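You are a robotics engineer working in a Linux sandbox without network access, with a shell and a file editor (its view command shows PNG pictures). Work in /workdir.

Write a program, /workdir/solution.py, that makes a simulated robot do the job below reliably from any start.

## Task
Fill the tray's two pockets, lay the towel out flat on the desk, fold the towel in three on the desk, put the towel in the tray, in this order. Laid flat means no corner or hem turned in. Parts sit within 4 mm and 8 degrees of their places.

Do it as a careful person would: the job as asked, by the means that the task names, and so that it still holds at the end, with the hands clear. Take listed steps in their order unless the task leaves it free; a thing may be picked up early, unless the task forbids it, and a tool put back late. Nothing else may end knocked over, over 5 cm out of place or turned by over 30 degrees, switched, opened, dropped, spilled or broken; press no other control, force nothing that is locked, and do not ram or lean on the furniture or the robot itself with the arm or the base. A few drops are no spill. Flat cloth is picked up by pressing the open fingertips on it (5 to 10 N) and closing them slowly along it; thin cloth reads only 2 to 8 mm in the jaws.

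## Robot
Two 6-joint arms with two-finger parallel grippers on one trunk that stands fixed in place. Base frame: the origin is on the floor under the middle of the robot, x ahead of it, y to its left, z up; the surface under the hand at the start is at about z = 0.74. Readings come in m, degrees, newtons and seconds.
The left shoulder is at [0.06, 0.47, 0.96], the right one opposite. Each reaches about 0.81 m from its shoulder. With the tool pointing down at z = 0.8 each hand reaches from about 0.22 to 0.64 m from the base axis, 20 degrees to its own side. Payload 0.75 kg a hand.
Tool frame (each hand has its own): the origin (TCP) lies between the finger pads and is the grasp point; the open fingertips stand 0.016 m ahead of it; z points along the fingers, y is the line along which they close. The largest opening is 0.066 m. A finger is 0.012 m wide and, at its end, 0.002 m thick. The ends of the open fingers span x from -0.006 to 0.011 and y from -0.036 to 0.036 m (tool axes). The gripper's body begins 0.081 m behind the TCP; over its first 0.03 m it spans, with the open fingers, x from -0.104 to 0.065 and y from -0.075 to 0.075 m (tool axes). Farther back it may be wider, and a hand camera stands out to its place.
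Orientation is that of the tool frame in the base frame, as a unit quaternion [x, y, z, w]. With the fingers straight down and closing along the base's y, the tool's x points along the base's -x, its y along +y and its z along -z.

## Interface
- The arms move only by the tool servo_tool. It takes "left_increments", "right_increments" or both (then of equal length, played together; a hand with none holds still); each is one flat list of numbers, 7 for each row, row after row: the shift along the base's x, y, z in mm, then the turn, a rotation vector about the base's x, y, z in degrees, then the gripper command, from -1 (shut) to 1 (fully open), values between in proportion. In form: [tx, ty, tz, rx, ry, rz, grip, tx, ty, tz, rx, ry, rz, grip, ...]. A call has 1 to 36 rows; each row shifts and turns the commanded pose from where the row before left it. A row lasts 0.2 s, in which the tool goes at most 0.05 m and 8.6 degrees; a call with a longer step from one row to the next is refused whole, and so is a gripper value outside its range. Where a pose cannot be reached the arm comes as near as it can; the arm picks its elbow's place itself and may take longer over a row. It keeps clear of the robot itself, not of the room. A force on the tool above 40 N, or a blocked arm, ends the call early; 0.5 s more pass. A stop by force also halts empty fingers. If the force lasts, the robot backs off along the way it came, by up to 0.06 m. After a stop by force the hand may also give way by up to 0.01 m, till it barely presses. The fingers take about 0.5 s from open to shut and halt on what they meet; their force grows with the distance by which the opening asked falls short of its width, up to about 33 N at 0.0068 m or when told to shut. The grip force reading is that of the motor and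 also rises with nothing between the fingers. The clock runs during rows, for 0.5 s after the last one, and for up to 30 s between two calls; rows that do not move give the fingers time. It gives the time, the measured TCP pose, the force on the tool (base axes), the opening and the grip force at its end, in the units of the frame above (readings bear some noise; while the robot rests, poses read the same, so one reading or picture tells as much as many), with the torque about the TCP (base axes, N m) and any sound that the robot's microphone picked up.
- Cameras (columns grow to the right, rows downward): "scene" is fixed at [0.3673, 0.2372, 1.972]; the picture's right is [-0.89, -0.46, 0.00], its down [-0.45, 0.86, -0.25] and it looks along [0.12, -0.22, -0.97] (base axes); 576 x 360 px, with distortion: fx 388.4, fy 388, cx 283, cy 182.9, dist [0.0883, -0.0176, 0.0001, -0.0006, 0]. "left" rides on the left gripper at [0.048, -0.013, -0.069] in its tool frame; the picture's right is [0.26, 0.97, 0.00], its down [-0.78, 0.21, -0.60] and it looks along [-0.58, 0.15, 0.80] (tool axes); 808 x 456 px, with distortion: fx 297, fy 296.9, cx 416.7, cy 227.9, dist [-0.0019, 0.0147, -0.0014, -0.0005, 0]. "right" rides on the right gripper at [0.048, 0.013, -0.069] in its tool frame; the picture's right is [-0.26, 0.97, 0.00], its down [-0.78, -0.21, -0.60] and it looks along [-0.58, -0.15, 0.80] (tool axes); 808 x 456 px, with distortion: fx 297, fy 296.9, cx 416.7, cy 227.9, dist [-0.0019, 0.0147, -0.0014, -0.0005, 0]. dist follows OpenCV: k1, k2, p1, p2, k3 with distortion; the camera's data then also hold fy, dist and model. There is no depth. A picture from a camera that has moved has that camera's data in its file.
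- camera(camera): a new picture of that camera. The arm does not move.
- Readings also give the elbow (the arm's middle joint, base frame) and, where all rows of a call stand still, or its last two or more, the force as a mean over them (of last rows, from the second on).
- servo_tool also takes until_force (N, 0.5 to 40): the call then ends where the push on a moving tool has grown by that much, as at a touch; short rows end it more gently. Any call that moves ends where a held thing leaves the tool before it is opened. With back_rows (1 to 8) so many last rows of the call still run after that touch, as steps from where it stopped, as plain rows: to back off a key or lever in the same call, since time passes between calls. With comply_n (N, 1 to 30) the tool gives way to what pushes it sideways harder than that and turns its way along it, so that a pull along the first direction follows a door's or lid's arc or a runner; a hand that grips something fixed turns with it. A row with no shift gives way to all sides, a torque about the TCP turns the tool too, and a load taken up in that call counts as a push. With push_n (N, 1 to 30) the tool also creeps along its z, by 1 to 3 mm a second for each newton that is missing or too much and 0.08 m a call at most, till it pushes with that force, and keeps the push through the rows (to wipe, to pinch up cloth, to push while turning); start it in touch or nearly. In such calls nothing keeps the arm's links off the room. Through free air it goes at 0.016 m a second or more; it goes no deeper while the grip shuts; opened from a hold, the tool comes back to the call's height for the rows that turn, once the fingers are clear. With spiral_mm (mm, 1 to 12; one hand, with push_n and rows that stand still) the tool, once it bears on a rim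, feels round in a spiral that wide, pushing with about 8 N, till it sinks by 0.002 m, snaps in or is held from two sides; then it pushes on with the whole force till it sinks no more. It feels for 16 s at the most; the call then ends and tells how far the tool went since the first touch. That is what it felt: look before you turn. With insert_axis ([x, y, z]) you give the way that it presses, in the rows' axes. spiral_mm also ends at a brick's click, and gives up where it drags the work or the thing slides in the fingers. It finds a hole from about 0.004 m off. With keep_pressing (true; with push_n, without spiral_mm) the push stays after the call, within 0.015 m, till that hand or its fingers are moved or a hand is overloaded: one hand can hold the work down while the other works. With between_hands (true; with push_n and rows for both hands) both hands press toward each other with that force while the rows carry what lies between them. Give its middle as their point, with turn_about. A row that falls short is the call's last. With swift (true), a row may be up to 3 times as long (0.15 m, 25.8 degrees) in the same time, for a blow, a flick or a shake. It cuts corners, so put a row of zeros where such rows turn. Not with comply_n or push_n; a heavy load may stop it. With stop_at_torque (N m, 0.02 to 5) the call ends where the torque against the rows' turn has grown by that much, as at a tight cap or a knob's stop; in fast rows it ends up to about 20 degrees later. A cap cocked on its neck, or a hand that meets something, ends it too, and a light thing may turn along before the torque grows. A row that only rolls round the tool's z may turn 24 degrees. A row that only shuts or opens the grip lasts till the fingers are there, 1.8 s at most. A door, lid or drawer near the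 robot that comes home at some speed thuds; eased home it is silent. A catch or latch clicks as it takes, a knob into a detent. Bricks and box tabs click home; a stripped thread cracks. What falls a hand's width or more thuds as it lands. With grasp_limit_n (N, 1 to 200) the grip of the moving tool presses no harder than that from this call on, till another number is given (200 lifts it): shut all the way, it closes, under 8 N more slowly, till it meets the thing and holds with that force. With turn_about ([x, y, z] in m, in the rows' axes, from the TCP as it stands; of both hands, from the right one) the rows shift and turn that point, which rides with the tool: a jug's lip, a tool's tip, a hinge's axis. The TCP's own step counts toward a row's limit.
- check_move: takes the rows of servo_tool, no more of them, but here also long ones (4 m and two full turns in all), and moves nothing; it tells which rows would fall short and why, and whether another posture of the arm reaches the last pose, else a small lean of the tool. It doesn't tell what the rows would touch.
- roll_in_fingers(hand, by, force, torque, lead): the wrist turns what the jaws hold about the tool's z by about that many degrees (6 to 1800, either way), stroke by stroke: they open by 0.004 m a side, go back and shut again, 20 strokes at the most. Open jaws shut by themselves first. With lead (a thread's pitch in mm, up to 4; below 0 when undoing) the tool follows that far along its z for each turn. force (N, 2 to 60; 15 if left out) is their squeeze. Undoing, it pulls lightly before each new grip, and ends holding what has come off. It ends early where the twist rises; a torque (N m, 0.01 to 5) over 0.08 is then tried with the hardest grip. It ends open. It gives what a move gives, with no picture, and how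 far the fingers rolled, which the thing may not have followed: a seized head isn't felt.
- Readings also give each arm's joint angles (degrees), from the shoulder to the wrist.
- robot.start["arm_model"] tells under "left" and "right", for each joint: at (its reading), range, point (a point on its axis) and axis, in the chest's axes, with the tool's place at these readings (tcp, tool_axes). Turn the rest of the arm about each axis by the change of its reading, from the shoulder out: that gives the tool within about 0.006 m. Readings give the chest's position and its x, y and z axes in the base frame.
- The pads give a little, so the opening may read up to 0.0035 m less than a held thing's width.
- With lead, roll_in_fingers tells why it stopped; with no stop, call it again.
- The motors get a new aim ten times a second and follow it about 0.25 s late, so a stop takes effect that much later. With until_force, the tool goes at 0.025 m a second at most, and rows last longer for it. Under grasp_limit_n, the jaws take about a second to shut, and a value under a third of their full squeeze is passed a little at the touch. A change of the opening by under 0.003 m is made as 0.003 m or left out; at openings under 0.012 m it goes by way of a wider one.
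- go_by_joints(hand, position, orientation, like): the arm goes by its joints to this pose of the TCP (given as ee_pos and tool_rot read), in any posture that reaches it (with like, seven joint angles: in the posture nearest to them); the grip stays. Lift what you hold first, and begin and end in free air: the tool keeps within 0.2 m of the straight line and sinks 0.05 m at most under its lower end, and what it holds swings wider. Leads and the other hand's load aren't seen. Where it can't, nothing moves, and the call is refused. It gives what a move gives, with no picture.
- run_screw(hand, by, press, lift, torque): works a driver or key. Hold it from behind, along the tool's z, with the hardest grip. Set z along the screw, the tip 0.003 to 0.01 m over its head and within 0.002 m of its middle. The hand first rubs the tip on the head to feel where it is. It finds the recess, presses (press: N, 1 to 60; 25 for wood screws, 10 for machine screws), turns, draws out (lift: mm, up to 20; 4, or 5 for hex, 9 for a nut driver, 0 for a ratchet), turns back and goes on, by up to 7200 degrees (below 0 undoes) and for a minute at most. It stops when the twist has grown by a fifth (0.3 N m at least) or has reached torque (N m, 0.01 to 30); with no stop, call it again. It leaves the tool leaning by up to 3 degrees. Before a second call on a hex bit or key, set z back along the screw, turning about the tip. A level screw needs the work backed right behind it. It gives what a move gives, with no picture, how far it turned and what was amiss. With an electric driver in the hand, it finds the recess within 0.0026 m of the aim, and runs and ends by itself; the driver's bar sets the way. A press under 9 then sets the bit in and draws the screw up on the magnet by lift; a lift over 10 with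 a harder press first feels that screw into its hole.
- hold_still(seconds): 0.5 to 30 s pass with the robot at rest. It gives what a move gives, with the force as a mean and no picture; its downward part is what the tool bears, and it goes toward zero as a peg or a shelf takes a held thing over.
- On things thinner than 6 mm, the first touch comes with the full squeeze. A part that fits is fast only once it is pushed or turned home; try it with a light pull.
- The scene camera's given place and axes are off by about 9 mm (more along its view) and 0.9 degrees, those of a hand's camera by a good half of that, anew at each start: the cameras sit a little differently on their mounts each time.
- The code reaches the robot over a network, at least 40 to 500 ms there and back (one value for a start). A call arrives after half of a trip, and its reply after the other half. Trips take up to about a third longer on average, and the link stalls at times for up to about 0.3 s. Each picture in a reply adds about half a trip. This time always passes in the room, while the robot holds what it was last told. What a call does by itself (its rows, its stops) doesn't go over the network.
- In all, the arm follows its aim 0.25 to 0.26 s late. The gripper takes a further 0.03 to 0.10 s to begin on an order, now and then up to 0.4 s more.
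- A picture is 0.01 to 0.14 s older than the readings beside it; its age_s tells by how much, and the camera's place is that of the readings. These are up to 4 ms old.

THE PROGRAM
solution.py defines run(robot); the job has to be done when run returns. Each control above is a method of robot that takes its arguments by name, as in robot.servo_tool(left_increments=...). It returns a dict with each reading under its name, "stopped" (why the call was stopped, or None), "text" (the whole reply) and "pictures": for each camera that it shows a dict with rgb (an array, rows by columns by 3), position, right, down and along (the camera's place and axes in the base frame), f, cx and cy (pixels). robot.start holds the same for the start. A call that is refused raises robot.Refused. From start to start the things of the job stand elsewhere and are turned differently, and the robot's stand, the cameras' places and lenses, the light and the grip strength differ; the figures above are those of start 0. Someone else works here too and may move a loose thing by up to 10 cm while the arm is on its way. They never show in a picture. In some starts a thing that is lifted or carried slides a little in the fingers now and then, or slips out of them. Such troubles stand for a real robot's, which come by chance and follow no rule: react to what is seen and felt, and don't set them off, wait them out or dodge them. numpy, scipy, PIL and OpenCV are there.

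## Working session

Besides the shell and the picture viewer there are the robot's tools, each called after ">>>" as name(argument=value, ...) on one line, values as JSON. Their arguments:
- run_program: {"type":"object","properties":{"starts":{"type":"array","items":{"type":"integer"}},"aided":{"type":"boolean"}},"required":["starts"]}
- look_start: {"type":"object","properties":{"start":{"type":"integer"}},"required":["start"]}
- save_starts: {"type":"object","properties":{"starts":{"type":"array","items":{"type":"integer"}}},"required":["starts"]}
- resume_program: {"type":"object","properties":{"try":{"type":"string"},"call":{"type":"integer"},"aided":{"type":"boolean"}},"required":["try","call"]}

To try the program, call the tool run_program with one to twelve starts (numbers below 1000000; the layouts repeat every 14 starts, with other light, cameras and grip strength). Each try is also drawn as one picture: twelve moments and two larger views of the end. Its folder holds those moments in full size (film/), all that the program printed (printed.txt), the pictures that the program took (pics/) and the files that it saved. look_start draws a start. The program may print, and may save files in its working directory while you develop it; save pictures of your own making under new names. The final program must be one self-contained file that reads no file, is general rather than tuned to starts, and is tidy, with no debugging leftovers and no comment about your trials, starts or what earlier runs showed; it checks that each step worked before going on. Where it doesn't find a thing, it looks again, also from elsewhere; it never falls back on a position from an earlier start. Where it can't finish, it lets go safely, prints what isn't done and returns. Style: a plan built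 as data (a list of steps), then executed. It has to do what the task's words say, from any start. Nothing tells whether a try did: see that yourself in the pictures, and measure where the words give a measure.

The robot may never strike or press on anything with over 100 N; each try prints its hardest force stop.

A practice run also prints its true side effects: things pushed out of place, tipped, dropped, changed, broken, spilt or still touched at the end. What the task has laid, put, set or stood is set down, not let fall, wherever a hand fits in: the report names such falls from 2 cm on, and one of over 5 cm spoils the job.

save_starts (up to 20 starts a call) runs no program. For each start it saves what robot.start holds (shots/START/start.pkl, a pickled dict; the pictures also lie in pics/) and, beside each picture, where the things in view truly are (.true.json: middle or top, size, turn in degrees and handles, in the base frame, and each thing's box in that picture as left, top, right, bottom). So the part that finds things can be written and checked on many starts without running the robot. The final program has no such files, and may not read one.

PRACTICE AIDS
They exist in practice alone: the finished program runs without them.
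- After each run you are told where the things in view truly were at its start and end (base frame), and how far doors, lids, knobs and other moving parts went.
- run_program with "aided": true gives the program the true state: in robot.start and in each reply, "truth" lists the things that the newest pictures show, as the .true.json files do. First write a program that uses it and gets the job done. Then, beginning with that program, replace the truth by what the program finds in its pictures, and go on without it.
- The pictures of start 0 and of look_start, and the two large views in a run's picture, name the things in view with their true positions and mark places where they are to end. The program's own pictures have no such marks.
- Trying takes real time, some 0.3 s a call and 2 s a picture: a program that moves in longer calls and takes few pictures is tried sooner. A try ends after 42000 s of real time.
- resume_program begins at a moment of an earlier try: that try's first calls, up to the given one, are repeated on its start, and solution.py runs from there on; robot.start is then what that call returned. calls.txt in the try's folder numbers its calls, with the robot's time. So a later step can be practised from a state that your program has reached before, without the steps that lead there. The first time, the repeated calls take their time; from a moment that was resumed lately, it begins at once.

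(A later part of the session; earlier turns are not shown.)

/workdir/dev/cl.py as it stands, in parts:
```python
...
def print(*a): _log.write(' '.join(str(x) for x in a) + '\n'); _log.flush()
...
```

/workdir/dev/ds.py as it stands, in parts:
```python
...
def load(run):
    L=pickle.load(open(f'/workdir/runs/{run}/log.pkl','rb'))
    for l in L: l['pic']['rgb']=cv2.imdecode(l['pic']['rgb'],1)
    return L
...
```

```bash
cd /workdir && cat dev/lib0.py dev/cl.py dev/e5.py
```

```text
import numpy as np, cv2, json, pickle
from scipy.spatial.transform import Rotation as Rot
np.set_printoptions(precision=4, suppress=True, linewidth=170)
HANDS = ('left', 'right')
SIGN = {'left': -1.0, 'right': 1.0}
SH = {'left': np.array([0.06, 0.47, 0.96]), 'right': np.array([0.06, -0.47, 0.96])}
L1, L2, L3 = float(np.hypot(0.0596, 0.3)), 0.3, 0.1997
A1 = float(np.arctan2(0.0596, 0.3))
def Rx(a): return Rot.from_rotvec([a, 0, 0]).as_matrix()
def Ry(a): return Rot.from_rotvec([0, a, 0]).as_matrix()
def Rz(a): return Rot.from_rotvec([0, 0, a]).as_matrix()
rad, deg = np.radians, np.degrees
def unit(v):
    v = np.asarray(v, float); return v / np.linalg.norm(v)
def fk(h, q):
    s = SIGN[h]; q = rad(np.asarray(q, float))
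    if len(q) == 7: q = q[[0, 1, 3, 4, 5, 6]]
    R = Rz(s*q[0]) @ Ry(q[1]); e = SH[h] + R @ [0.0596, 0, 0.3]
    R = R @ Ry(q[2]); w = e + R @ [0, 0, L2]
    R = R @ Rz(s*q[3]) @ Ry(q[4]) @ Rz(s*q[5])
    return w + R[:, 2]*L3, R
def ik(h, p, R):
    s = SIGN[h]; w = np.asarray(p) - L3*R[:, 2] - SH[h]
    d = np.linalg.norm(w)
    if d > 0.598: return None
    az = np.arctan2(w[1], w[0]); r = np.hypot(w[0], w[1])
    bend = np.arccos(np.clip((d*d - L1*L1 - L2*L2)/(2*L1*L2), -1, 1))
    up = np.arctan2(r, w[2]) - np.arctan2(L2*np.sin(bend), L1 + L2*np.cos(bend))
    q2, q3 = up - A1, bend + A1
    M = (Rz(az) @ Ry(q2 + q3)).T @ R
    q5 = np.arccos(np.clip(M[2, 2], -1, 1)); q4 = np.arctan2(M[1, 2], M[0, 2]); q6 = np.arctan2(M[2, 1], -M[2, 0])
    if abs(q4) > np.pi/2: q4, q5, q6 = q4 - np.pi*np.sign(q4), -q5, (q6 + 2*np.pi) % (2*np.pi) - np.pi
    return deg([s*az, q2, q3, s*q4, q5, s*q6])
DOWN = np.diag([-1.0, 1, -1])
def down(yaw=0.0, tilt=0.0, toward=None):
    R = Rz(rad(yaw)) @ DOWN
    if tilt:
        a = rad(yaw if toward is None else toward)
        R = Rot.from_rotvec(rad(tilt)*np.array([np.sin(a), -np.cos(a), 0])).as_matrix() @ R
    return R
def azim(h, p): return deg(np.arctan2(p[1]-SH[h][1], p[0]-SH[h][0]))
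def need_tilt(h, p, lim=0.57):
    for t in range(0, 90, 1):
        R = down(0, t, azim(h, p))
        if np.linalg.norm(np.asarray(p) - L3*R[:, 2] - SH[h]) < lim: return t
    return 90
class Cam:
    def __init__(s, d):
        s.rgb = d['rgb']; s.p = np.array(d['position'], float)
        R = np.stack([d['right'], d['down'], d['along']], 1); s.R = Rot.from_matrix(R).as_matrix()
        s.K = np.array([[d['f'], 0, d['cx']], [0, d.get('fy', d['f']), d['cy']], [0, 0, 1.0]]); s.dist = np.array(d.get('dist', [0]*5), float)
    def proj(s, P):
        P = (np.asarray(P, float).reshape(-1, 3) - s.p) @ s.R
        return cv2.projectPoints(P, np.zeros(3), np.zeros(3), s.K, s.dist)[0].reshape(-1, 2)
    def rays(s, uv):
        n = cv2.undistortPoints(np.asarray(uv, float).reshape(-1, 1, 2), s.K, s.dist).reshape(-1, 2)
        return np.c_[n, np.ones(len(n))] @ s.R.T
    def hit(s, uv, z):
        d = s.rays(uv); return s.p + d*((z - s.p[2])/d[:, 2])[:, None]
class Rig:
    def __init__(s, robot):
        s.robot = robot; s.r = robot.start; s.cmd = {}; s.grip = {}
        for h in HANDS:
            s.cmd[h] = s.pose(h); s.grip[h] = 1.0 if s.r[h+'_gripper_width'] > 0.02 else -1.0
        s.n = 0
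    def pose(s, h):
        q = s.r[h+'_tool_rot']
        return np.array(s.r[h+'_ee_pos']), Rot.from_quat(q).as_matrix()
    def rows(s, h, way, n):
        p, R = s.cmd[h]; g = s.grip[h]; out = []
        for (p1, R1, g1), k in zip(way, n):
            p1 = p if p1 is None else np.asarray(p1, float); R1 = R if R1 is None else R1; g1 = g if g1 is None else g1
            rv = deg(Rot.from_matrix(R1 @ R.T).as_rotvec())/k
            for i in range(k): out.append([*((p1-p)*1000/k), *rv, g + (g1-g)*(i+1)/k])
            p, R, g = p1, R1, g1
        return out, (p, R), g
    def count(s, h, way, step, turn):
        p, R = s.cmd[h]; n = []
        for p1, R1, g1 in way:
            p1 = p if p1 is None else np.asarray(p1, float); R1 = R if R1 is None else R1
            n.append(int(max(1, np.ceil(np.linalg.norm(p1-p)/step - 1e-6), np.ceil(deg(Rot.from_matrix(R1 @ R.T).magnitude())/turn))))
            p, R = p1, R1
        return n
    def go(s, step=0.04, turn=8.0, n=None, **kw):
        ways = {h: kw.pop(h) for h in HANDS if h in kw}
        ways = {h: [tuple(x) + (None,)*(3-len(x)) for x in (w if isinstance(w, list) else [w])] for h, w in ways.items()}
        cnt = np.max([s.count(h, w, step, turn) for h, w in ways.items()], 0)
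        if n is not None: cnt = np.maximum(cnt, n)
        rows = {}
        for h, w in ways.items():
            rows[h], s.cmd[h], s.grip[h] = s.rows(h, w, cnt)
        tot = int(sum(cnt))
        for i in range(0, tot, 36):
            s.r = s.robot.servo_tool(**{h+'_increments': [float(x) for row in rows[h][i:i+36] for x in row] for h in ways}, **kw)
            if s.r['stopped']:
                print('  stopped:', s.r['stopped'])
                for h in ways: s.cmd[h] = s.pose(h)
                break
        for h in ways:
            p, R = s.pose(h)
            if np.linalg.norm(p - s.cmd[h][0]) > 0.02:
                print('  short', h, p, s.cmd[h][0], s.r['text'][s.r['text'].find('chest axes'):][70:400].replace('\n', ' | '))
                if np.linalg.norm(p - s.cmd[h][0]) > 0.04 or 'short' in s.r['text']: s.cmd[h] = (p, R)
        return s.r
    def look(s, c):
        r = s.robot.camera(camera=c); s.truth = r.get('truth'); return Cam(r['pictures'][c])
    def say(s, tag, h):
        r = s.r; print(tag, 't', r['time'], h, r[h+'_ee_pos'], 'cmd', s.cmd[h][0], 'F', r[h+'_ft_force'], 'w', r[h+'_gripper_width'], r[h+'_gripper_force'], 'q', r[h+'_joint angles'])
def thing(truth, name):
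    for t in truth:
        if t['name'] == name: return t
import os, random, traceback
_log = open('log.txt', 'w')
def print(*a): _log.write(' '.join(str(x) for x in a) + '\n'); _log.flush()
ZT = 0.758
def towel(g, tag, cam='scene'):
    g.tag = tag
    if type(g.robot).__name__ == 'Mock': return g.robot.fake(tag)
    if cam: g.look(cam)
    t = thing(g.r['truth'], 'towel') if not cam else thing(g.truth, 'towel')
    if t is None: g.look('scene'); t = thing(g.truth, 'towel')
    oc = np.array(t['own_corners'])
    print(tag, 't', g.r['time'], 'open', t['lies_open'], 'top', t['top_z'], oc.round(3).tolist(), 'sides', np.linalg.norm(oc - np.roll(oc, -1, 0), axis=1).round(3))
    return oc, np.array(t['centre'])
def air(h, p, yaw=None, lim=0.565, mint=0, toward=None):
    p = np.asarray(p, float); a = azim(h, p) if toward is None else toward
    for t in range(mint, 110):
        R = down(a if yaw is None else yaw, t, a)
        if np.linalg.norm(p - L3*R[:, 2] - SH[h]) < lim: break
    else: print('  unreachable', h, p); R = down(a if yaw is None else yaw, 85, a)
    return p, R
def flat_pose(h, p, close, mint=0):
    p = np.asarray(p, float); best = None
    want = deg(np.arctan2(close[1], close[0])) - 90; az = azim(h, p)
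    for d in range(-180, 181, 5):
        yaw = want + d; off = min(abs(d), 180 - abs(d)); rel = (yaw - az + 180) % 360 - 180
        if abs(rel) > 110: continue
        for t in range(mint, 41, 2):
            R = down(yaw, t)
            if all(np.linalg.norm(p + [0, 0, dz] - L3*R[:, 2] - SH[h]) < 0.585 for dz in (0, 0.04)):
                c = off + 0.5*t + 0.1*abs(rel)
                if best is None or c < best[0]: best = (c, R, az + rel, t)
                break
    if best is None: best = (0, down(az, 40), az, 40)
    print('   pose', h, p, 'yaw', round(best[2]), 'tilt', best[3])
    return best[1]
def tip_pose(xy, R, z):
    return np.array([xy[0], xy[1], z]) - R @ [0.0025, 0, 0.016]
def pinch(g, spec, width=1.0, shots=False, rows=6, press=0.007, shift=None, z=0.74, mint=0):
    Rs = {h: flat_pose(h, [*xy[:2], ZT], c, mint) for h, (xy, c) in spec.items()}
    P = {h: tip_pose(spec[h][0], Rs[h], z) for h in spec}
    g.go(**{h: [(P[h] + [0, 0, 0.05], Rs[h], width)] for h in spec}, step=0.05)
    g.go(**{h: [(P[h] + [0, 0, 0.012],), (P[h] - [0, 0, 0.005],)] for h in spec}, step=0.02)
    for h in spec: g.say('  pressed', h)
    if shots:
        for h in spec: g.look(h)
    Q = {h: np.array([*g.cmd[h][0][:2], g.pose(h)[0][2] - press]) for h in spec}
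    sh = {h: (shift[h] if shift else 0) for h in spec}
    g.go(**{h: [(Q[h],), (Q[h] + sh[h], None, -1), (None,), (Q[h] + sh[h] + [0, 0, 0.045],)] for h in spec}, n=[1, rows, 2, 2])
    for h in spec: g.say('  shut', h)
    if shots:
        for h in spec: g.look(h)
def perp(d): return np.array([-d[1], d[0], 0])
def perp(d): return np.array([-d[1], d[0], 0])
class Fail(Exception): pass
def both(g, pts, ys, step=0.04, yaw=None, n=None, **kw):
    g.go(**{h: [air(h, [x, y, z], None if yaw is None else SIGN[h]*yaw, lim=0.582, **kw) for x, z in pts] for h, y in zip(HANDS, ys)}, step=step, n=n)
def letgo(g, hands=HANDS, to=0.2):
    g.go(**{h: [(None, None, to), (g.cmd[h][0] - 0.04*g.cmd[h][1][:, 2] + [0, 0, 0.03],)] for h in hands}, n=[3, 2])
def sweep(g, d, hands=HANDS, to=-0.2):
    d = np.array(d, float)
    g.go(**{h: [(None, None, to), (g.cmd[h][0] + 0.03*d + [0, 0, 0.003],), (g.cmd[h][0] + 0.04*d + [0, 0, 0.06],)] for h in hands}, n=[2, 3, 2])
def view(g, tag):
    g.go(left=([0.33, 0.2, 1.03], down(-35, -12), 1), right=([0.3, -0.18, 1.03], down(35, -12), 1), step=0.05)
    g.look('left'); g.look('right'); return towel(g, tag)
def held(g, oc, hands=HANDS):
    for h in hands:
        d = np.linalg.norm(oc - g.pose(h)[0], axis=1).min(); print('   held', h, round(d, 3), g.r[h + '_gripper_width'])
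        if d > 0.08: raise Fail(h + ' lost')
def edge_pinch(g, cl, cr, inward, var):
    u = unit((cl - cr)*[1, 1, 0]); v = perp(u); v = v*np.sign(v @ inward)
    if np.linalg.norm(cl - cr) < 0.22: raise Fail('corners close')
    if var == 'corner':
        spec = {'left': (cl + 0.022*unit(v - u), perp(unit(v - u))), 'right': (cr + 0.022*unit(v + u), perp(unit(v + u)))}
        pinch(g, spec, shots=True); yaw = 45 if inward[0] > 0 else -45
    else:
        depth, width, still = var
        half = 0.033*(width + 1)/2
        spec = {'left': (cl - 0.015*u + (depth - half)*v, v), 'right': (cr + 0.015*u + (depth - half)*v, v)}
        pinch(g, spec, width=width, shots=True, shift={h: v*half*still for h in HANDS}, mint=12); yaw = 90
    return np.linalg.norm(g.pose('left')[0] - g.pose('right')[0]), yaw
def run(robot):
    try: main(robot)
    except Fail as e: print('FAIL', e)
    except Exception: print(traceback.format_exc())
def main(robot):
    g = Rig(robot)
    var = random.choice([(0.02, 0.0, 1.0), (0.035, 0.5, 1.0), (0.025, 0.5, 0.0), 'corner']); print('VAR', var)
    t = thing(robot.start['truth'], 'towel'); oc = np.array(t['own_corners']); m = np.array(t['centre'])
    x0 = thing(robot.start['truth'], 'desk')['top'][0] - 0.3
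    A = oc[2]; d = unit((m - A)*[1, 1, 0])
    g.go(right=([0.3, -0.3, 1.0], down(40)), step=0.05)
    pinch(g, {'left': (A + 0.022*d, perp(d))})
    g.go(left=[air('left', p) for p in ([0.52, 0.2, 1.1], [0.42, 0.05, 1.3], [0.36, -0.08, 1.27])], step=0.05)
    g.go(left=[air('left', p) for p in ([0.36, -0.08, 1.26], [0.39, 0.02, 1.21], [0.45, 0.15, 1.11], [0.53, 0.30, 0.96])], n=[4, 1, 1, 1], step=0.05)
    g.go(right=([0.33, -0.08, 0.95], down(50, -10)), step=0.05); g.look('right'); oc, m = towel(g, 'tail')
    C = oc[0]; d = unit((m - C)*[1, 1, 0])
    pinch(g, {'right': (C + 0.015*d, perp(d))})
    xs = max(x0 + 0.08, 0.29); ys = (0.22, -0.19)
    g.go(left=air('left', [0.42, 0.24, 1.05]), right=air('right', [0.36, -0.08, 1.0]), step=0.05)
    both(g, [(xs, 1.03), (xs, 1.01)], ys, n=[1, 3]); oc, m = towel(g, 'diag'); held(g, oc)
    both(g, [(xs + 0.08, 0.96), (xs + 0.2, 0.88), (xs + 0.3, 0.81)], ys)
    g.go(right=(None, None, 0.5), n=[2])
    g.go(right=[air('right', g.cmd['right'][0] + [-0.03, 0, 0.1]), ([0.33, -0.05, 1.0], down(40, -10), 1)], step=0.05)
    g.look('right'); oc, m = towel(g, 'laid')
    B = oc[3]; d = unit(unit((oc[2] - B)*[1, 1, 0]) + unit((oc[0] - B)*[1, 1, 0]))
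    pinch(g, {'right': (B + 0.022*d, perp(d))})
    yc = 0.01; ys = (yc + 0.11, yc - 0.11)
    g.go(left=air('left', [0.5, 0.2, 1.0], mint=10), right=air('right', [0.42, 0.0, 1.0], mint=10), step=0.05)
    xs = max(x0 + 0.03, 0.24)
    both(g, [(0.38, 1.2), (xs, 1.18), (xs, 1.17)], ys, n=[1, 1, 3], step=0.05, mint=15); oc, m = towel(g, 'sheet'); held(g, oc)
    both(g, [(xs + 0.07, 1.13), (xs + 0.2, 1.02), (xs + 0.36, 0.86), (0.68, 0.78)], ys, mint=15)
    letgo(g); oc, m = view(g, 'flat1')
    near = oc[np.argsort(oc[:, 0])[:2]]; cl, cr = near[np.argsort(-near[:, 1])]
    w, yaw = edge_pinch(g, cl, cr, np.array([1., 0, 0]), var); ys = (yc + w/2, yc - w/2)
    both(g, [(0.36, 0.95), (0.55, 1.18), (0.68, 1.18), (0.68, 1.165)], ys, yaw=yaw, step=0.05, mint=15, n=[1, 1, 1, 3]); oc, m = towel(g, 'sheet2'); held(g, oc)
    both(g, [(0.62, 1.125), (0.5, 1.0), (0.35, 0.84), (max(0.275, x0 + 0.035), 0.77)], ys, yaw=yaw, mint=15)
    g.look('left'); sweep(g, [-1, 0, 0]); oc, m = view(g, 'flat2')
    o = np.argsort(oc[:, 0]); near = oc[o[:2]]; cl, cr = near[np.argsort(-near[:, 1])]; fi = o[2:]
    Lt = oc[fi, 0].mean() - near[:, 0].mean()
    w, yaw = edge_pinch(g, cl, cr, np.array([1., 0, 0]), var); ys = (yc + w/2, yc - w/2)
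    both(g, [(0.27, 0.85), (0.24, 0.93)], ys, yaw=yaw, mint=15); oc, m = towel(g, 'pulled'); held(g, oc)
    xf = oc[fi, 0].mean(); xt = xf - Lt/3 - 0.015; xc = xf - 2*Lt/3
    both(g, [(xc, 0.89), (xc + 0.07, 0.86), (xt - 0.02, 0.80), (xt, 0.775)], ys, yaw=yaw, step=0.03, mint=15)
    g.look('left'); sweep(g, [1, 0, 0]); oc, m = view(g, 'fold1')
    far = oc[fi]; cl, cr = far[np.argsort(-far[:, 1])]; xf = far[:, 0].mean()
    if var == 'corner': var = (0.025, 0.2, 0.5)
    w, yaw = edge_pinch(g, cl, cr, np.array([-1., 0, 0]), var); ym = far[:, 1].mean(); ys = (ym + w/2, ym - w/2)
    r = Lt/3 - 0.015; xc = xf - Lt/3
    both(g, [(xc + r*np.cos(a), 0.765 + 0.016*a/np.pi + 0.9*r*np.sin(a)) for a in rad([30, 60, 90, 120, 150, 180])], ys, yaw=90, mint=15)
    g.look('left'); sweep(g, [-1, 0, 0]); oc, m = view(g, 'fold2')
    e = np.array([xc - Lt/6, oc[:, 1].min() + 0.012, 0.74])
    pinch(g, {'right': (e, np.array([0, 1., 0]))}, shots=True)
    g.go(right=[air('right', [e[0], e[1] + 0.08, 0.92], 0), air('right', [e[0], e[1] + 0.04, 1.08], 0)], left=[([0.3, 0.24, 1.0], down(-45, 10)), (None,)]); g.look('left'); towel(g, 'carry')
    T = np.array(thing(robot.start['truth'], 'tray')['top'])
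    g.go(right=[air('right', [T[0] + 0.13, T[1], 1.08], 90, toward=30)], left=([0.36, -0.02, 1.0], down(-70, 10)), step=0.05)
    g.go(right=[air('right', [T[0] + a, T[1], z], 90, toward=30) for a, z in ((0.14, 1.035), (0.1, 0.99), (-0.03, 0.89), (-0.13, 0.785))], step=0.03)
    g.look('left'); letgo(g, ('right',), -0.1)
    g.go(right=([T[0] - 0.15, T[1], 1.0], down(20, -10), 1), step=0.05); g.look('right'); towel(g, 'end')
```

```bash
cd /workdir && cat dev/e6.py dev/e7.py dev/mock.py dev/runmock.py dev/ds.py dev/gm.py
```

```text
LOG = []
def shot(g, h, tag):
    r = g.robot.camera(camera=h); pic = dict(r['pictures'][h]); g.truth = r.get('truth')
    pic['rgb'] = cv2.imencode('.png', pic['rgb'])[1]
    LOG.append(dict(tag=tag, h=h, r={k: v for k, v in g.r.items() if k not in ('pictures', 'truth', 'text')}, pic=pic, truth=g.truth))
def true(g, name):
    t = thing(g.truth or [], name)
    if t is None: g.look('scene'); t = thing(g.truth, name)
    return t
def settle(g, h, p, tries=4, tol=0.0012):
    p = np.asarray(p, float)
    for i in range(tries):
        e = p - g.pose(h)[0]; print('     settle', h, (1000*e).round(1), 'lead', (1000*(g.cmd[h][0] - p)).round(1))
        if np.linalg.norm(e) < tol: break
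        g.go(**{h: (g.cmd[h][0] + 0.8*e,)}, n=[2])
def near_yaw(h, p, yaw, pref=0):
    a = azim(h, p) + pref
    return a + (yaw - a + 90) % 180 - 90
def grab(g, h, name, tag):
    t = true(g, name); c = np.array(t['centre']); top = t['foot_top_z'][1]
    yaw = near_yaw(h, c, t['yaw']) if 'soap' in name else azim(h, c)
    R = down(yaw); zt = top - (0.008 if 'soap' in name else 0.016)
    g.go(**{h: [([*c[:2], 0.93], R, 1)]}, step=0.05); shot(g, h, tag + 'high')
    g.go(**{h: [([*c[:2], top + 0.035],)]}); shot(g, h, tag + 'hover')
    t2 = true(g, name)
    if np.linalg.norm(np.array(t2['centre']) - c) > 0.004: print('MOVED', name, c, t2['centre']); return grab(g, h, name, tag)
    g.go(**{h: [([*c[:2], zt],)]}, step=0.02); settle(g, h, [*c[:2], zt]); shot(g, h, tag + 'around')
    g.go(**{h: [(None, None, -1), (None,)]}, n=[2, 3], grasp_limit_n=20); g.say(tag + 'shut', h); shot(g, h, tag + 'shut')
    print('  ', true(g, name))
    g.go(**{h: [(g.cmd[h][0] + [0, 0, 0.025],)]}, step=0.015); g.say(tag + 'lift', h); shot(g, h, tag + 'lift'); print('  ', true(g, name))
    return yaw, zt
def lower(g, h, z, tag, name):
    g.go(**{h: [([*g.cmd[h][0][:2], z],)]}, step=0.008); g.say(tag + 'down', h); shot(g, h, tag + 'down'); print('  ', true(g, name))
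def leave(g, h, w):
    g.go(**{h: [(None, None, w), (None,), (g.cmd[h][0] + [0, 0, 0.08],)]}, n=[2, 1, 3])
def run(robot):
    try: main(robot)
    except Exception: print(traceback.format_exc())
    pickle.dump(LOG, open('log.pkl', 'wb'))
def main(robot):
    g = Rig(robot); g.truth = robot.start['truth']
    PL = ([0.26, 0.48, 1.08], down(0, -12), 1); PR = ([0.26, -0.48, 1.08], down(0, -12), 1)
    g.go(left=PL, right=PR, step=0.05); shot(g, 'scene', 'survey'); shot(g, 'left', 'survey'); shot(g, 'right', 'survey')
    T = np.array(true(g, 'gift tray')['centre']); x, y = T[:2]
    L = [([0.30, 0.30, 1.05], -10, -15), ([0.33, 0.18, 0.95], 70, 0), ([0.55, 0.33, 0.95], 25, 0), ([0.38, 0.42, 0.95], -100, 0), ([0.45, 0.12, 0.97], -100, 10), ([0.36, -0.02, 0.95], -70, 18), ([0.52, 0.05, 0.88], -55, 30), ([0.3, 0.3, 1.0], -40, 0)]
    Rr = [([0.36, -0.12, 1.0], 85, 12), ([0.55, -0.12, 0.9], 20, 20), ([0.42, -0.1, 0.92], -70, 0), ([x - 0.02, y + 0.05, 0.95], -90, 0), ([x - 0.15, y, 1.02], 0, -10), ([x - 0.15, y + 0.03, 0.88], 0, 0), ([x - 0.15, y - 0.04, 0.87], 90, 0), ([x + 0.05, y - 0.05, 0.93], 140, 0)]
    for l, r in zip(L, Rr):
        g.go(left=(l[0], down(*l[1:])), right=(r[0], down(*r[1:])), step=0.05); shot(g, 'left', 'survey'); shot(g, 'right', 'survey')
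    shot(g, 'scene', 'survey2')
    for name, k, dy in (('wrapped soap', 'soap', -0.038), ('bath salts jar', 'jar', 0.048)):
        g.go(right=([0.3, -0.3, 0.97], down(40)), step=0.05)
        yaw, zt = grab(g, 'left', name, k + 'L')
        M = np.array([0.34, 0.0]); yl = -110 if k == 'soap' else -60
        g.go(left=[([*g.cmd['left'][0][:2], zt + 0.1],), ([*M, zt + 0.1], down(yl)), ([*M, zt + 0.015],)]); settle(g, 'left', [*M, zt + 0.015], 2); shot(g, 'left', k + 'Lcarry')
        lower(g, 'left', zt - 0.005, k + 'L', name); leave(g, 'left', 1); shot(g, 'left', k + 'Lleft'); print('  ', true(g, name))
        g.go(left=([0.3, 0.3, 0.97], down(-40)), step=0.05)
        yaw, zt = grab(g, 'right', name, k + 'R')
        T = np.array(true(g, 'gift tray')['centre']); Q = np.array([T[0] - 0.161, T[1] + dy]); yr = 90 if k == 'soap' else 20
        g.go(right=[([*Q + [0.03, 0.15], zt + 0.06], down(yr)), ([*Q, zt + 0.06],), ([*Q, zt + 0.04],)])
        for i in range(4):
            shot(g, 'right', k + 'over'); t = true(g, name); T = np.array(true(g, 'gift tray')['centre']); Q = np.array([T[0] - 0.161, T[1] + dy])
            e = np.r_[Q - t['centre'][:2], 0.778 - t['foot_top_z'][0]]; print('   over', (1000*e).round(1), t['yaw'], t['tilt'])
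            dyaw = (90 - t['yaw'] + 90) % 180 - 90 if k == 'soap' else 0
            if np.linalg.norm(e[:2]) < 0.0015 and abs(dyaw) < 1.5: break
            p = g.pose('right')[0] + e
            g.go(right=(g.cmd['right'][0] + e, Rz(rad(dyaw)) @ g.cmd['right'][1]), n=[2]); settle(g, 'right', p, 2)
        lower(g, 'right', g.cmd['right'][0][2] - 0.018, k + 'mid', name)
        lower(g, 'right', g.cmd['right'][0][2] - 0.02, k + 'in', name)
        leave(g, 'right', 0.35 if k == 'soap' else 0.75); shot(g, 'right', k + 'done'); print('DONE', true(g, name), true(g, 'gift tray'))
        g.go(right=([x - 0.15, y, 0.93], down(10), 1)); shot(g, 'right', k + 'check')
LOG = []
def run(robot):
    try: main(robot)
    except Exception: print(traceback.format_exc())
    pickle.dump(LOG, open('log.pkl', 'wb'))
def main(robot):
    g = Rig(robot); rng = np.random.default_rng(1)
    def rec(tag):
        LOG.append(dict(tag=tag, t=g.r['time'], cmd=dict(g.cmd), pose={h: g.pose(h) for h in HANDS}, q={h: g.r[h + '_joint angles'] for h in HANDS}, F={h: g.r[h + '_ft_force'] for h in HANDS}))
    rec('start')
    for L, R in ((([0.33, 0.25, 0.9], down(-30)), ([0.29, -0.33, 0.87], down(90))), (([0.62, 0.14, 0.88], down(-90, 15, -30)), ([0.62, -0.14, 0.88], down(90, 15, 30))), (([0.3, 0.14, 0.86], down(-90, 12)), ([0.3, -0.14, 0.86], down(90, 12)))):
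        g.go(left=L, right=R); rec('go')
        for s in (0.5, 1, 2):
            g.r = robot.hold_still(seconds=s); rec('hold')
        q0 = {h: ik(h, *g.cmd[h]) for h in HANDS}
        for i in range(26):
            sd = 0.6 if i < 16 else 1.5
            g.go(**{h: fk(h, q0[h] + sd*rng.normal(size=6)) for h in HANDS}, n=[1 if i % 2 else 3]); rec('step')
            if i % 4 == 0: g.r = robot.hold_still(seconds=1); rec('hold')
import sys, pickle, runpy, numpy as np
sys.path.insert(0,'/workdir/dev')
from lib0 import *
import json
class Mock:
    class Refused(Exception): pass
    def __init__(s, n, fakes):
        s.start=pickle.load(open(f'/workdir/shots/{n}/start.pkl','rb')); s.start['truth']=json.load(open(f'/workdir/shots/{n}/pics/000_scene.true.json'))['things']
        s.r={k:v for k,v in s.start.items()}; s.r['text']=''; s.fakes=fakes
        s.P={h:(np.array(s.r[h+'_ee_pos']),Rot.from_quat(s.r[h+'_tool_rot']).as_matrix()) for h in HANDS}; s.q={h:ik(h,*s.P[h]) for h in HANDS}; s.nc=0
    def fake(s,tag):
        oc=np.array(s.fakes[tag],float); sys.stdout.write(f'{tag} t={s.r["time"]:.1f}\n'); return oc,oc.mean(0)
    def servo_tool(s,**kw):
        s.nc+=1
        for h in HANDS:
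            if h+'_increments' not in kw: continue
            rows=np.array(kw[h+'_increments']).reshape(-1,7); assert len(rows)<=36
            p,R=s.P[h]; msg=set()
            for r in rows:
                assert np.linalg.norm(r[:3])<=50.01*(3 if kw.get('swift') else 1) and np.linalg.norm(r[3:6])<=8.6*(3 if kw.get('swift') else 1) and abs(r[6])<=1.0001,r
                p=p+r[:3]/1000; R=Rot.from_rotvec(rad(r[3:6])).as_matrix()@R; q=ik(h,p,R)
                if q is None: msg.add('reach'); continue
                if q[4]>124 or q[4]<15 or abs(q[3])>170 or abs(q[5])>170 or q[1]>70 or q[2]>170: msg.add('limit %s'%np.round(q,-1))
                if np.abs(q-s.q[h]).max()>35: msg.add('jump')
                s.q[h]=q
                low=min((p+R@np.array(c))[2] for c in [(x,y,-.081) for x in (-.104,.065) for y in (-.04,.04)]+[(0,.075,-.081),(0,-.075,-.081),(.068,0,-.06)])
                if low<0.748: msg.add('body low %.2f'%low)
            if msg: sys.stdout.write(f'call {s.nc} {h} {p.round(3)} {sorted(msg)[:4]}\n')
            s.P[h]=(p,R); s.r[h+'_ee_pos']=[p[0],p[1],max(p[2],0.756)]; s.r[h+'_tool_rot']=Rot.from_matrix(R).as_quat()
        s.r['time']+=len(rows)*.2+.7; return dict(s.r)
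    def camera(s,camera): return dict(s.start)
    def hold_still(s,seconds): s.r['time']+=seconds; return dict(s.r)
    def check_move(s,**kw): return {'text':''}
import sys, runpy, os
sys.path.insert(0,'/workdir/dev')
from mock import Mock
os.makedirs('/tmp/m',exist_ok=True); os.chdir('/tmp/m')
F={'hang1':[[.42,.05,.865],[.42,.1,.955],[.42,.05,1.36],[.4,0,1.12]]}
F['hang2']=F['hang3']=F['hang1']; F['diag']=F['hang1']; F['sheet']=F['hang1']; F['carry']=F['end']=F['hang1']
F['tail']=[[.36,-.06,.744],[.40,.0,.744],[.53,.30,.96],[.42,.17,.8]]
F['diag']=[[.29,-.19,1.01],[.29,.0,.8],[.29,.22,1.01],[.29,.1,.8]]
F['sheet']=[[.24,-.1,1.17],[.29,.0,.8],[.24,.12,1.17],[.29,.1,.8]]
F['sheet2']=[[.68,-.1,1.17],[.29,.0,.8],[.68,.12,1.17],[.29,.1,.8]]
F['laid']=[[.58,-.2,.76],[.38,-.08,.744],[.58,.22,.8],[.38,.09,.745]]
F['flat1']=[[.7,-.12,.744],[.7,.15,.744],[.28,.15,.744],[.28,-.12,.744]]
F['flat2']=F['flat1']; F['pulled']=[[.56,-.12,.744],[.56,.15,.744],[.22,.15,.9],[.22,-.12,.9]]
F['fold1']=[[.56,-.12,.744],[.56,.15,.744],[.42,.15,.75],[.42,-.12,.75]]
F['fold2']=[[.28,-.12,.744],[.28,.15,.744],[.42,.15,.75],[.42,-.12,.75]]
for n in map(int,sys.argv[1:]):
    print('== start',n); runpy.run_path('/workdir/solution.py')['run'](Mock(n,F))
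import pickle, cv2, numpy as np, os
def load(run):
    L=pickle.load(open(f'/workdir/runs/{run}/log.pkl','rb'))
    for l in L: l['pic']['rgb']=cv2.imdecode(l['pic']['rgb'],1)
    return L
def sheet(ims,cols,sc=1.0,labels=None,out='/workdir/dev/v.png'):
    ims=[cv2.resize(np.ascontiguousarray(i[...,::-1]),None,fx=sc,fy=sc,interpolation=cv2.INTER_AREA if sc<1 else cv2.INTER_CUBIC) for i in ims]
    H=max(i.shape[0] for i in ims);W=max(i.shape[1] for i in ims)
    ims=[cv2.copyMakeBorder(i,0,H-i.shape[0],0,W-i.shape[1],cv2.BORDER_CONSTANT) for i in ims]
    if labels:
        for i,t in zip(ims,labels): cv2.putText(i,str(t),(3,12),0,.42,(0,255,255),1)
    while len(ims)%cols: ims.append(ims[0]*0)
    cv2.imwrite(out,np.vstack([np.hstack(ims[i:i+cols]) for i in range(0,len(ims),cols)]))
# usage: gm.py cols scale x0 x1 files...  -> dev/v.png (cropped columns x0:x1)
import sys,cv2,numpy as np,os
cols,sc,x0,x1=int(sys.argv[1]),float(sys.argv[2]),int(sys.argv[3]),int(sys.argv[4])
if os.path.exists('/workdir/dev/v.png'): os.remove('/workdir/dev/v.png')
ims=[]
for f in sys.argv[5:]:
    im=cv2.imread(f)
    if im.shape[1]!=808: 
        k=min((x1-x0)/im.shape[1],456/im.shape[0]); t=cv2.resize(im,None,fx=k,fy=k); im=np.zeros((456,x1-x0,3),np.uint8); im[:t.shape[0],:t.shape[1]]=t[:456,:x1-x0]
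    else: im=im[:,x0:x1]
    im=cv2.resize(im,None,fx=sc,fy=sc,interpolation=cv2.INTER_AREA)
    p=f.split('/'); cv2.putText(im,(p[1].split('start')[-1]+':' if 'start' in f else '')+p[-1][:-4],(3,12),0,0.42,(0,255,255),1); ims.append(im)
while len(ims)%cols: ims.append(ims[0]*0)
cv2.imwrite('/workdir/dev/v.png',np.vstack([np.hstack(ims[i:i+cols]) for i in range(0,len(ims),cols)]))
```

View /workdir/start0/pics/000_scene.png

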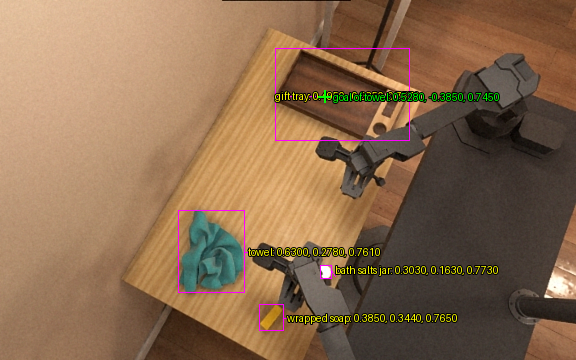

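```bash
cd /workdir && ls runs/008_start2 runs/008_start2/pics runs/008_start2/film | head -120; cat runs/008_start2/log.txt | cut -c1-220 | head -120; cat shots/3/pics/000_scene.true.json | head -c 2500
```

```text
runs/008_start2:
calls.txt
film
film.png
log.txt
pics
printed.txt
solution.py

runs/008_start2/film:
00_0s.png
01_6s.png
02_19s.png
03_19s.png
04_31s.png
05_42s.png
06_42s.png
07_54s.png
08_60s.png
09_63s.png
10_75s.png
11_76s.png

runs/008_start2/pics:
000_left.json
000_left.png
000_right.json
000_right.png
000_scene.json
000_scene.png
011_right.json
011_right.png
012_scene.json
012_scene.png
019_scene.json
019_scene.png
024_right.json
024_right.png
025_scene.json
025_scene.png
032_scene.json
032_scene.png
037_left.json
037_left.png
038_right.json
038_right.png
039_scene.json
039_scene.png
042_left.json
042_left.png
043_right.json
043_right.png
046_left.json
046_left.png
047_right.json
047_right.png
049_scene.json
049_scene.png
VAR (0.02, 0.0, 1.0)
   pose left [0.6751 0.3083 0.758 ] yaw -25 tilt 16
  pressed t 5.6 left [0.6721, 0.3122, 0.7581] cmd [0.6733 0.3092 0.7511] F [-9.1, 2.5, 9.9] w 0.0659 0.1 q [13.2, 62.5, 0.0, 46.2, 4.9, 55.7, -13.8]
  short left [0.6647 0.3086 0.7766] [0.6733 0.3092 0.7961] 
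  shut t 9.2 left [0.6647, 0.3086, 0.7766] cmd [0.6733 0.3092 0.7961] F [13.5, -3.2, -3.7] w 0.008 12.3 q [13.6, 60.5, 0.0, 46.2, 5.0, 59.5, -14.1]
tail t 19.1 open 0.29 top 0.956 [[0.336, -0.016, 0.762], [0.51, 0.162, 0.769], [0.547, 0.297, 0.948], [0.52, 0.307, 0.743]] sides [0.249 0.227 0.207 0.372]
   pose right [ 0.3424 -0.0024  0.758 ] yaw 65 tilt 0
  pressed t 22.1 right [0.3422, -0.0003, 0.7581] cmd [ 0.3434 -0.0002  0.751 ] F [0.3, 0.8, 7.1] w 0.0659 0.1 q [58.5, 54.3, 0.0, 61.2, 1.6, 64.9, -6.6]
  shut t 30.9 right [0.3402, -0.0072, 0.7862] cmd [ 0.3434 -0.0002  0.7961] F [7.0, 10.3, -5.4] w 0.0043 21.7 q [58.3, 50.8, 0.0, 62.2, 1.5, 68.5, -7.3]
diag t 34.7 open 0.19 top 1.02 [[0.273, -0.202, 1.003], [0.31, -0.073, 0.783], [0.304, 0.203, 0.998], [0.288, 0.132, 0.808]] sides [0.258 0.35  0.203 0.387]
   held left 0.025 0.0066
   held right 0.023 0.0043
laid t 41.7 open 0.56 top 0.798 [[0.644, -0.216, 0.754], [0.406, -0.091, 0.743], [0.601, 0.212, 0.791], [0.41, 0.116, 0.743]] sides [0.269 0.364 0.219 0.406]
   pose right [0.4313 0.1107 0.758 ] yaw 31 tilt 38
  pressed t 45.4 right [0.4269, 0.1059, 0.7621] cmd [0.4246 0.1066 0.7491] F [-4.6, -9.1, 11.2] w 0.0637 0.1 q [62.8, 64.3, 0.0, 49.2, -32.4, 36.2, 52.1]
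  shut t 49.9 right [0.4246, 0.0998, 0.7817] cmd [0.4246 0.1066 0.8001] F [5.9, 12.0, -3.9] w 0.0043 22.5 q [62.7, 61.5, 0.0, 50.0, -29.4, 39.8, 49.5]
sheet t 54.3 open 0.12 top 1.166 [[0.264, -0.106, 0.776], [0.266, 0.17, 0.802], [0.251, 0.092, 1.161], [0.232, -0.097, 1.151]] sides [0.277 0.368 0.19  0.376]
   held left 0.023 0.0069
   held right 0.02 0.0042
  short left [0.6524 0.1322 0.818 ] [0.6571 0.1329 0.8402] 
flat1 t 62.8 open 0.92 top 0.769 [[0.316, -0.115, 0.743], [0.325, 0.164, 0.743], [0.69, 0.155, 0.758], [0.731, -0.091, 0.75]] sides [0.279 0.365 0.25  0.416]
   pose left [0.328  0.1489 0.758 ] yaw -92 tilt 12
   pose right [ 0.32   -0.1001  0.758 ] yaw 88 tilt 12
  pressed t 66.9 left [0.3291, 0.1508, 0.759] cmd [0.328  0.1498 0.7512] F [-2.1, 2.8, 9.6] w 0.0328 0.1 q [45.3, 30.2, 0.0, 111.4, 18.5, 31.7, -61.6]
  pressed t 66.9 right [0.3184, -0.1021, 0.7622] cmd [ 0.32   -0.101   0.7512] F [0.4, -0.2, 4.5] w 0.033 0.1 q [51.1, 33.3, 0.0, 104.1, 15.2, 34.5, -48.7]
  shut t 70.7 left [0.3358, 0.1551, 0.7891] cmd [0.3445 0.1492 0.797 ] F [-1.0, 0.4, -4.7] w 0.0036 21.5 q [44.0, 27.0, 0.0, 108.9, 15.8, 39.6, -59.9]
  shut t 70.7 right [0.3294, -0.1082, 0.7914] cmd [ 0.3364 -0.1015  0.8002] F [1.2, 0.9, -3.5] w 0.0 17.4 q [49.4, 30.4, 0.0, 101.6, 13.3, 41.8, -48.4]
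sheet2 t 75.3 open 0.14 top 1.153 [[0.69, 0.206, 0.929], [0.702, 0.149, 1.143], [0.764, 0.241, 0.775], [0.675, 0.043, 0.743]] sides [0.222 0.384 0.219 0.248]
   held left 0.025 0.0034
   held right 0.271 0.0
FAIL right lost
{"time_s": 0.0, "things": [{"name": "bath salts jar", "centre": [0.403, 0.402, 0.773], "size": [0.042, 0.042, 0.067], "yaw": -59.0, "tilt": 0, "foot_top_z": [0.74, 0.807], "box": [368, 112, 385, 133]}, {"name": "wrapped soap", "centre": [0.3, 0.389, 0.765], "size": [0.07, 0.028, 0.05], "yaw": -1.0, "tilt": 0, "foot_top_z": [0.74, 0.79], "box": [338, 93, 361, 119]}, {"name": "towel", "centre": [0.549, 0.274, 0.759], "corners": [[0.479, 0.21, 0.767], [0.645, 0.129, 0.743], [0.597, 0.386, 0.757], [0.455, 0.334, 0.761]], "top_z": 0.82, "own_corners": [[0.556, 0.348, 0.743], [0.448, 0.266, 0.743], [0.645, 0.129, 0.743], [0.597, 0.386, 0.757]], "lies_open": 0.33, "box": [350, 148, 420, 237]}, {"name": "desk", "top": [0.499, 0.01, 0.74], "size": [0.98, 0.588], "yaw": -90.0}, {"name": "tray", "top": [0.478, -0.335, 0.745], "size": [0.188, 0.322], "yaw": -90.0}, {"name": "gift tray", "centre": [0.445, -0.335, 0.757], "size": [0.2, 0.4, 0.034], "yaw": -90.0, "tilt": 0, "foot_top_z": [0.74, 0.774], "box": [132, 221, 284, 369]}]}
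```

```bash
cd /workdir && for s in 1 2 3 4 6 7 8 9; do echo "== $s $(head -1 runs/008_start$s/log.txt) :: $(tail -1 runs/008_start$s/log.txt | cut -c1-150)"; done; ls runs/008_start3/pics/*.png | xargs -n1 basename | tr '\n' ' '
```

```text
== 1 VAR (0.025, 0.5, 0.0) :: FAIL right lost
== 2 VAR (0.02, 0.0, 1.0) :: FAIL right lost
== 3 VAR (0.025, 0.5, 0.0) :: FAIL right lost
== 4 VAR (0.02, 0.0, 1.0) :: FAIL right lost
== 6 VAR corner :: end t 189.8 open 0.33 top 0.79 [[0.364, -0.318, 0.767], [0.575, -0.271, 0.748], [0.584, -0.388, 0.748], [0.317, -0.401, 0.772]] sides [0.217 0.117 0.2
== 7 VAR (0.035, 0.5, 1.0) :: end t 148.8 open 0.28 top 0.801 [[0.277, -0.308, 0.768], [0.528, -0.299, 0.748], [0.448, -0.395, 0.748], [0.268, -0.423, 0.773]] sides [0.252 0.125 0.
== 8 VAR (0.025, 0.5, 0.0) :: FAIL right lost
== 9 VAR (0.02, 0.0, 1.0) :: end t 147.4 open 0.33 top 0.803 [[0.318, -0.313, 0.783], [0.546, -0.307, 0.748], [0.574, -0.39, 0.748], [0.313, -0.425, 0.775]] sides [0.231 0.088 0.2
000_left.png 000_right.png 000_scene.png 011_right.png 012_scene.png 019_scene.png 024_right.png 025_scene.png 032_scene.png 
```

View /workdir/runs/008_start3/film.png

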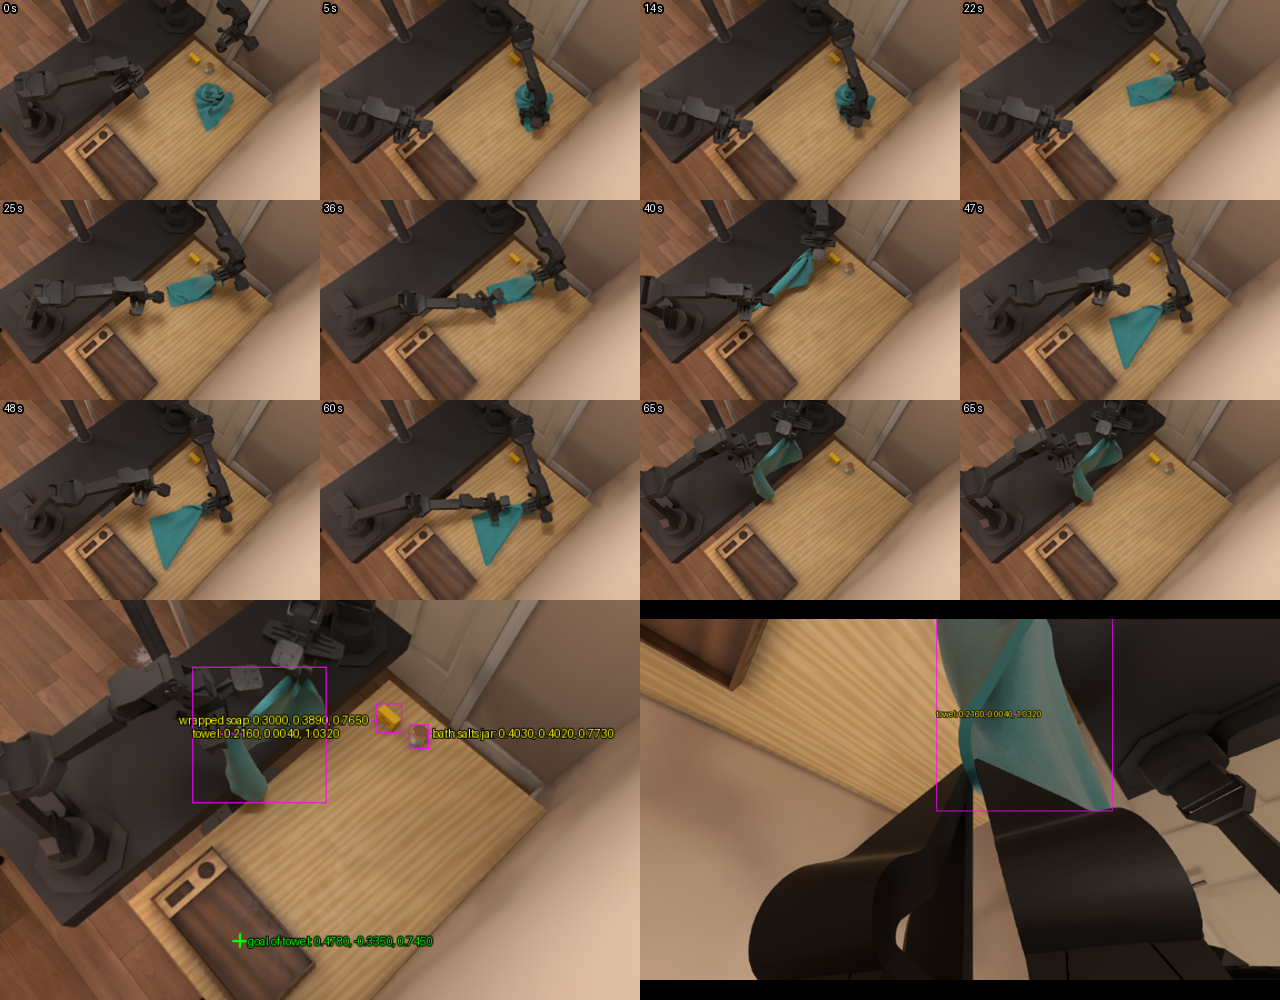

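```bash
cd /workdir && grep -h "stopped" runs/00[6-9]*/log.txt | sort | uniq -c | sort -rn | head; grep -h "flat2" runs/008*/log.txt | cut -c1-220; head -20 runs/008_start7/calls.txt | cut -c1-200; cat runs/008_start7/pics/011_right.json | head -c 900; python3 -c "
import pickle;s=pickle.load(open('shots/3/start.pkl','rb'));print(s['arm_model']['left']); print(s['pictures']['left'].keys())"
```

```text
      2   stopped: stopped in row 1 (left hand): the arm was blocked (hand on the other arm); the commanded pose is now the measured one
      1   stopped: stopped in row 9 (left hand): the arm was blocked (hand on the other arm); the commanded pose is now the measured one
      1   stopped: stopped in row 7 (right hand): the held thing left the tool; the commanded pose is now the measured one
      1   stopped: stopped in row 7 (right hand): the force on the tool passed its limit at 41 N (the readings are from after the stop) (hand on the other arm); the commanded pose is now the measured one
      1   stopped: stopped in row 5 (right hand): the force on the tool passed its limit at 40 N (the readings are from after the stop) (hand on the other arm); the commanded pose is now the measured one
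      1   stopped: stopped in row 5 (left hand): the arm was blocked; the commanded pose is now the measured one
      1   stopped: stopped in row 4 (left hand): the arm was blocked (hand on the other arm); the commanded pose is now the measured one
      1   stopped: stopped in row 3 (right hand): the held thing left the tool; the commanded pose is now the measured one
      1   stopped: stopped in row 3 (right hand): the force on the tool passed its limit at 40 N (the readings are from after the stop); the commanded pose is now the measured one
      1   stopped: stopped in row 2 (right hand): the force on the tool passed its limit at 40 N (the readings are from after the stop) (hand on the other arm); the commanded pose is now the measured one
flat2 t 106.8 open 0.99 top 0.751 [[0.26, -0.126, 0.743], [0.262, 0.144, 0.744], [0.677, 0.132, 0.743], [0.667, -0.147, 0.75]] sides [0.27  0.415 0.279 0.408]
flat2 t 90.3 open 1.0 top 0.751 [[0.255, -0.13, 0.743], [0.255, 0.144, 0.743], [0.671, 0.148, 0.743], [0.666, -0.128, 0.75]] sides [0.274 0.416 0.276 0.411]
flat2 t 104.2 open 1.0 top 0.751 [[0.253, -0.131, 0.743], [0.268, 0.146, 0.743], [0.685, 0.119, 0.743], [0.665, -0.159, 0.749]] sides [0.277 0.418 0.279 0.413]
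flat2 t 90.8 open 1.0 top 0.749 [[0.271, -0.127, 0.749], [0.269, 0.149, 0.743], [0.686, 0.155, 0.743], [0.682, -0.124, 0.747]] sides [0.276 0.417 0.279 0.411]
1 1.8 s servo_tool
2 4.1 s servo_tool
3 5.3 s servo_tool
4 9.0 s servo_tool
5 12.8 s servo_tool
6 17.1 s servo_tool
7 18.8 s servo_tool
8 18.9 s camera
9 19.1 s camera
10 20.7 s servo_tool
11 21.9 s servo_tool
12 30.8 s servo_tool
13 32.5 s servo_tool
14 34.5 s servo_tool
15 34.6 s camera
16 37.7 s servo_tool
17 39.1 s servo_tool
18 41.6 s servo_tool
19 41.8 s camera
20 42.0 s camera
{"position": [0.2996, -0.1008, 1.0301], "right": [-0.5774, 0.8161, -0.0259], "down": [0.7247, 0.5269, 0.4439], "along": [0.376, 0.2375, -0.8957], "f": 297.0, "cx": 416.7, "cy": 227.9, "fy": 296.9, "dist": [-0.0019, 0.0147, -0.0014, -0.0005, 0], "model": "radial", "age_s": 0.031}{'at': [12.34, 5.88, 0.0, 85.97, -0.04, 89.42, 12.18], 'range': [[-175.0, 175.0], [-104.0, 70.0], [0.0, 0.0], [2.0, 178.0], [-175.0, 175.0], [-105.0, 126.0], [-175.0, 175.0]], 'point': [[0.06, 0.47, -0.048], [0.06, 0.47, 0.0], [0.06, 0.47, 0.0], [0.1479, 0.4508, 0.2923], [0.3431, 0.4081, 0.2859], [0.4408, 0.3867, 0.2827], [0.4386, 0.3873, 0.178]], 'axis': [[0.0, 0.0, -1.0], [0.2137, 0.9769, 0.0], [0.0, 0.0, 0.0], [0.2137, 0.9769, 0.0], [-0.9764, 0.2136, 0.0322], [0.2138, 0.9769, 0.0007], [0.0213, -0.0054, 0.9998]], 'slides': [False, False, False, False, False, False, False], 'tcp': [0.4366, 0.3878, 0.083], 'tool_axes': [[-0.9998, 0.002, 0.0205], [0.0021, 1.0, 0.0054], [-0.0205, 0.0054, -0.9998]]}
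dict_keys(['position', 'right', 'down', 'along', 'f', 'cx', 'cy', 'fy', 'dist', 'model', 'age_s', 'rgb'])
```

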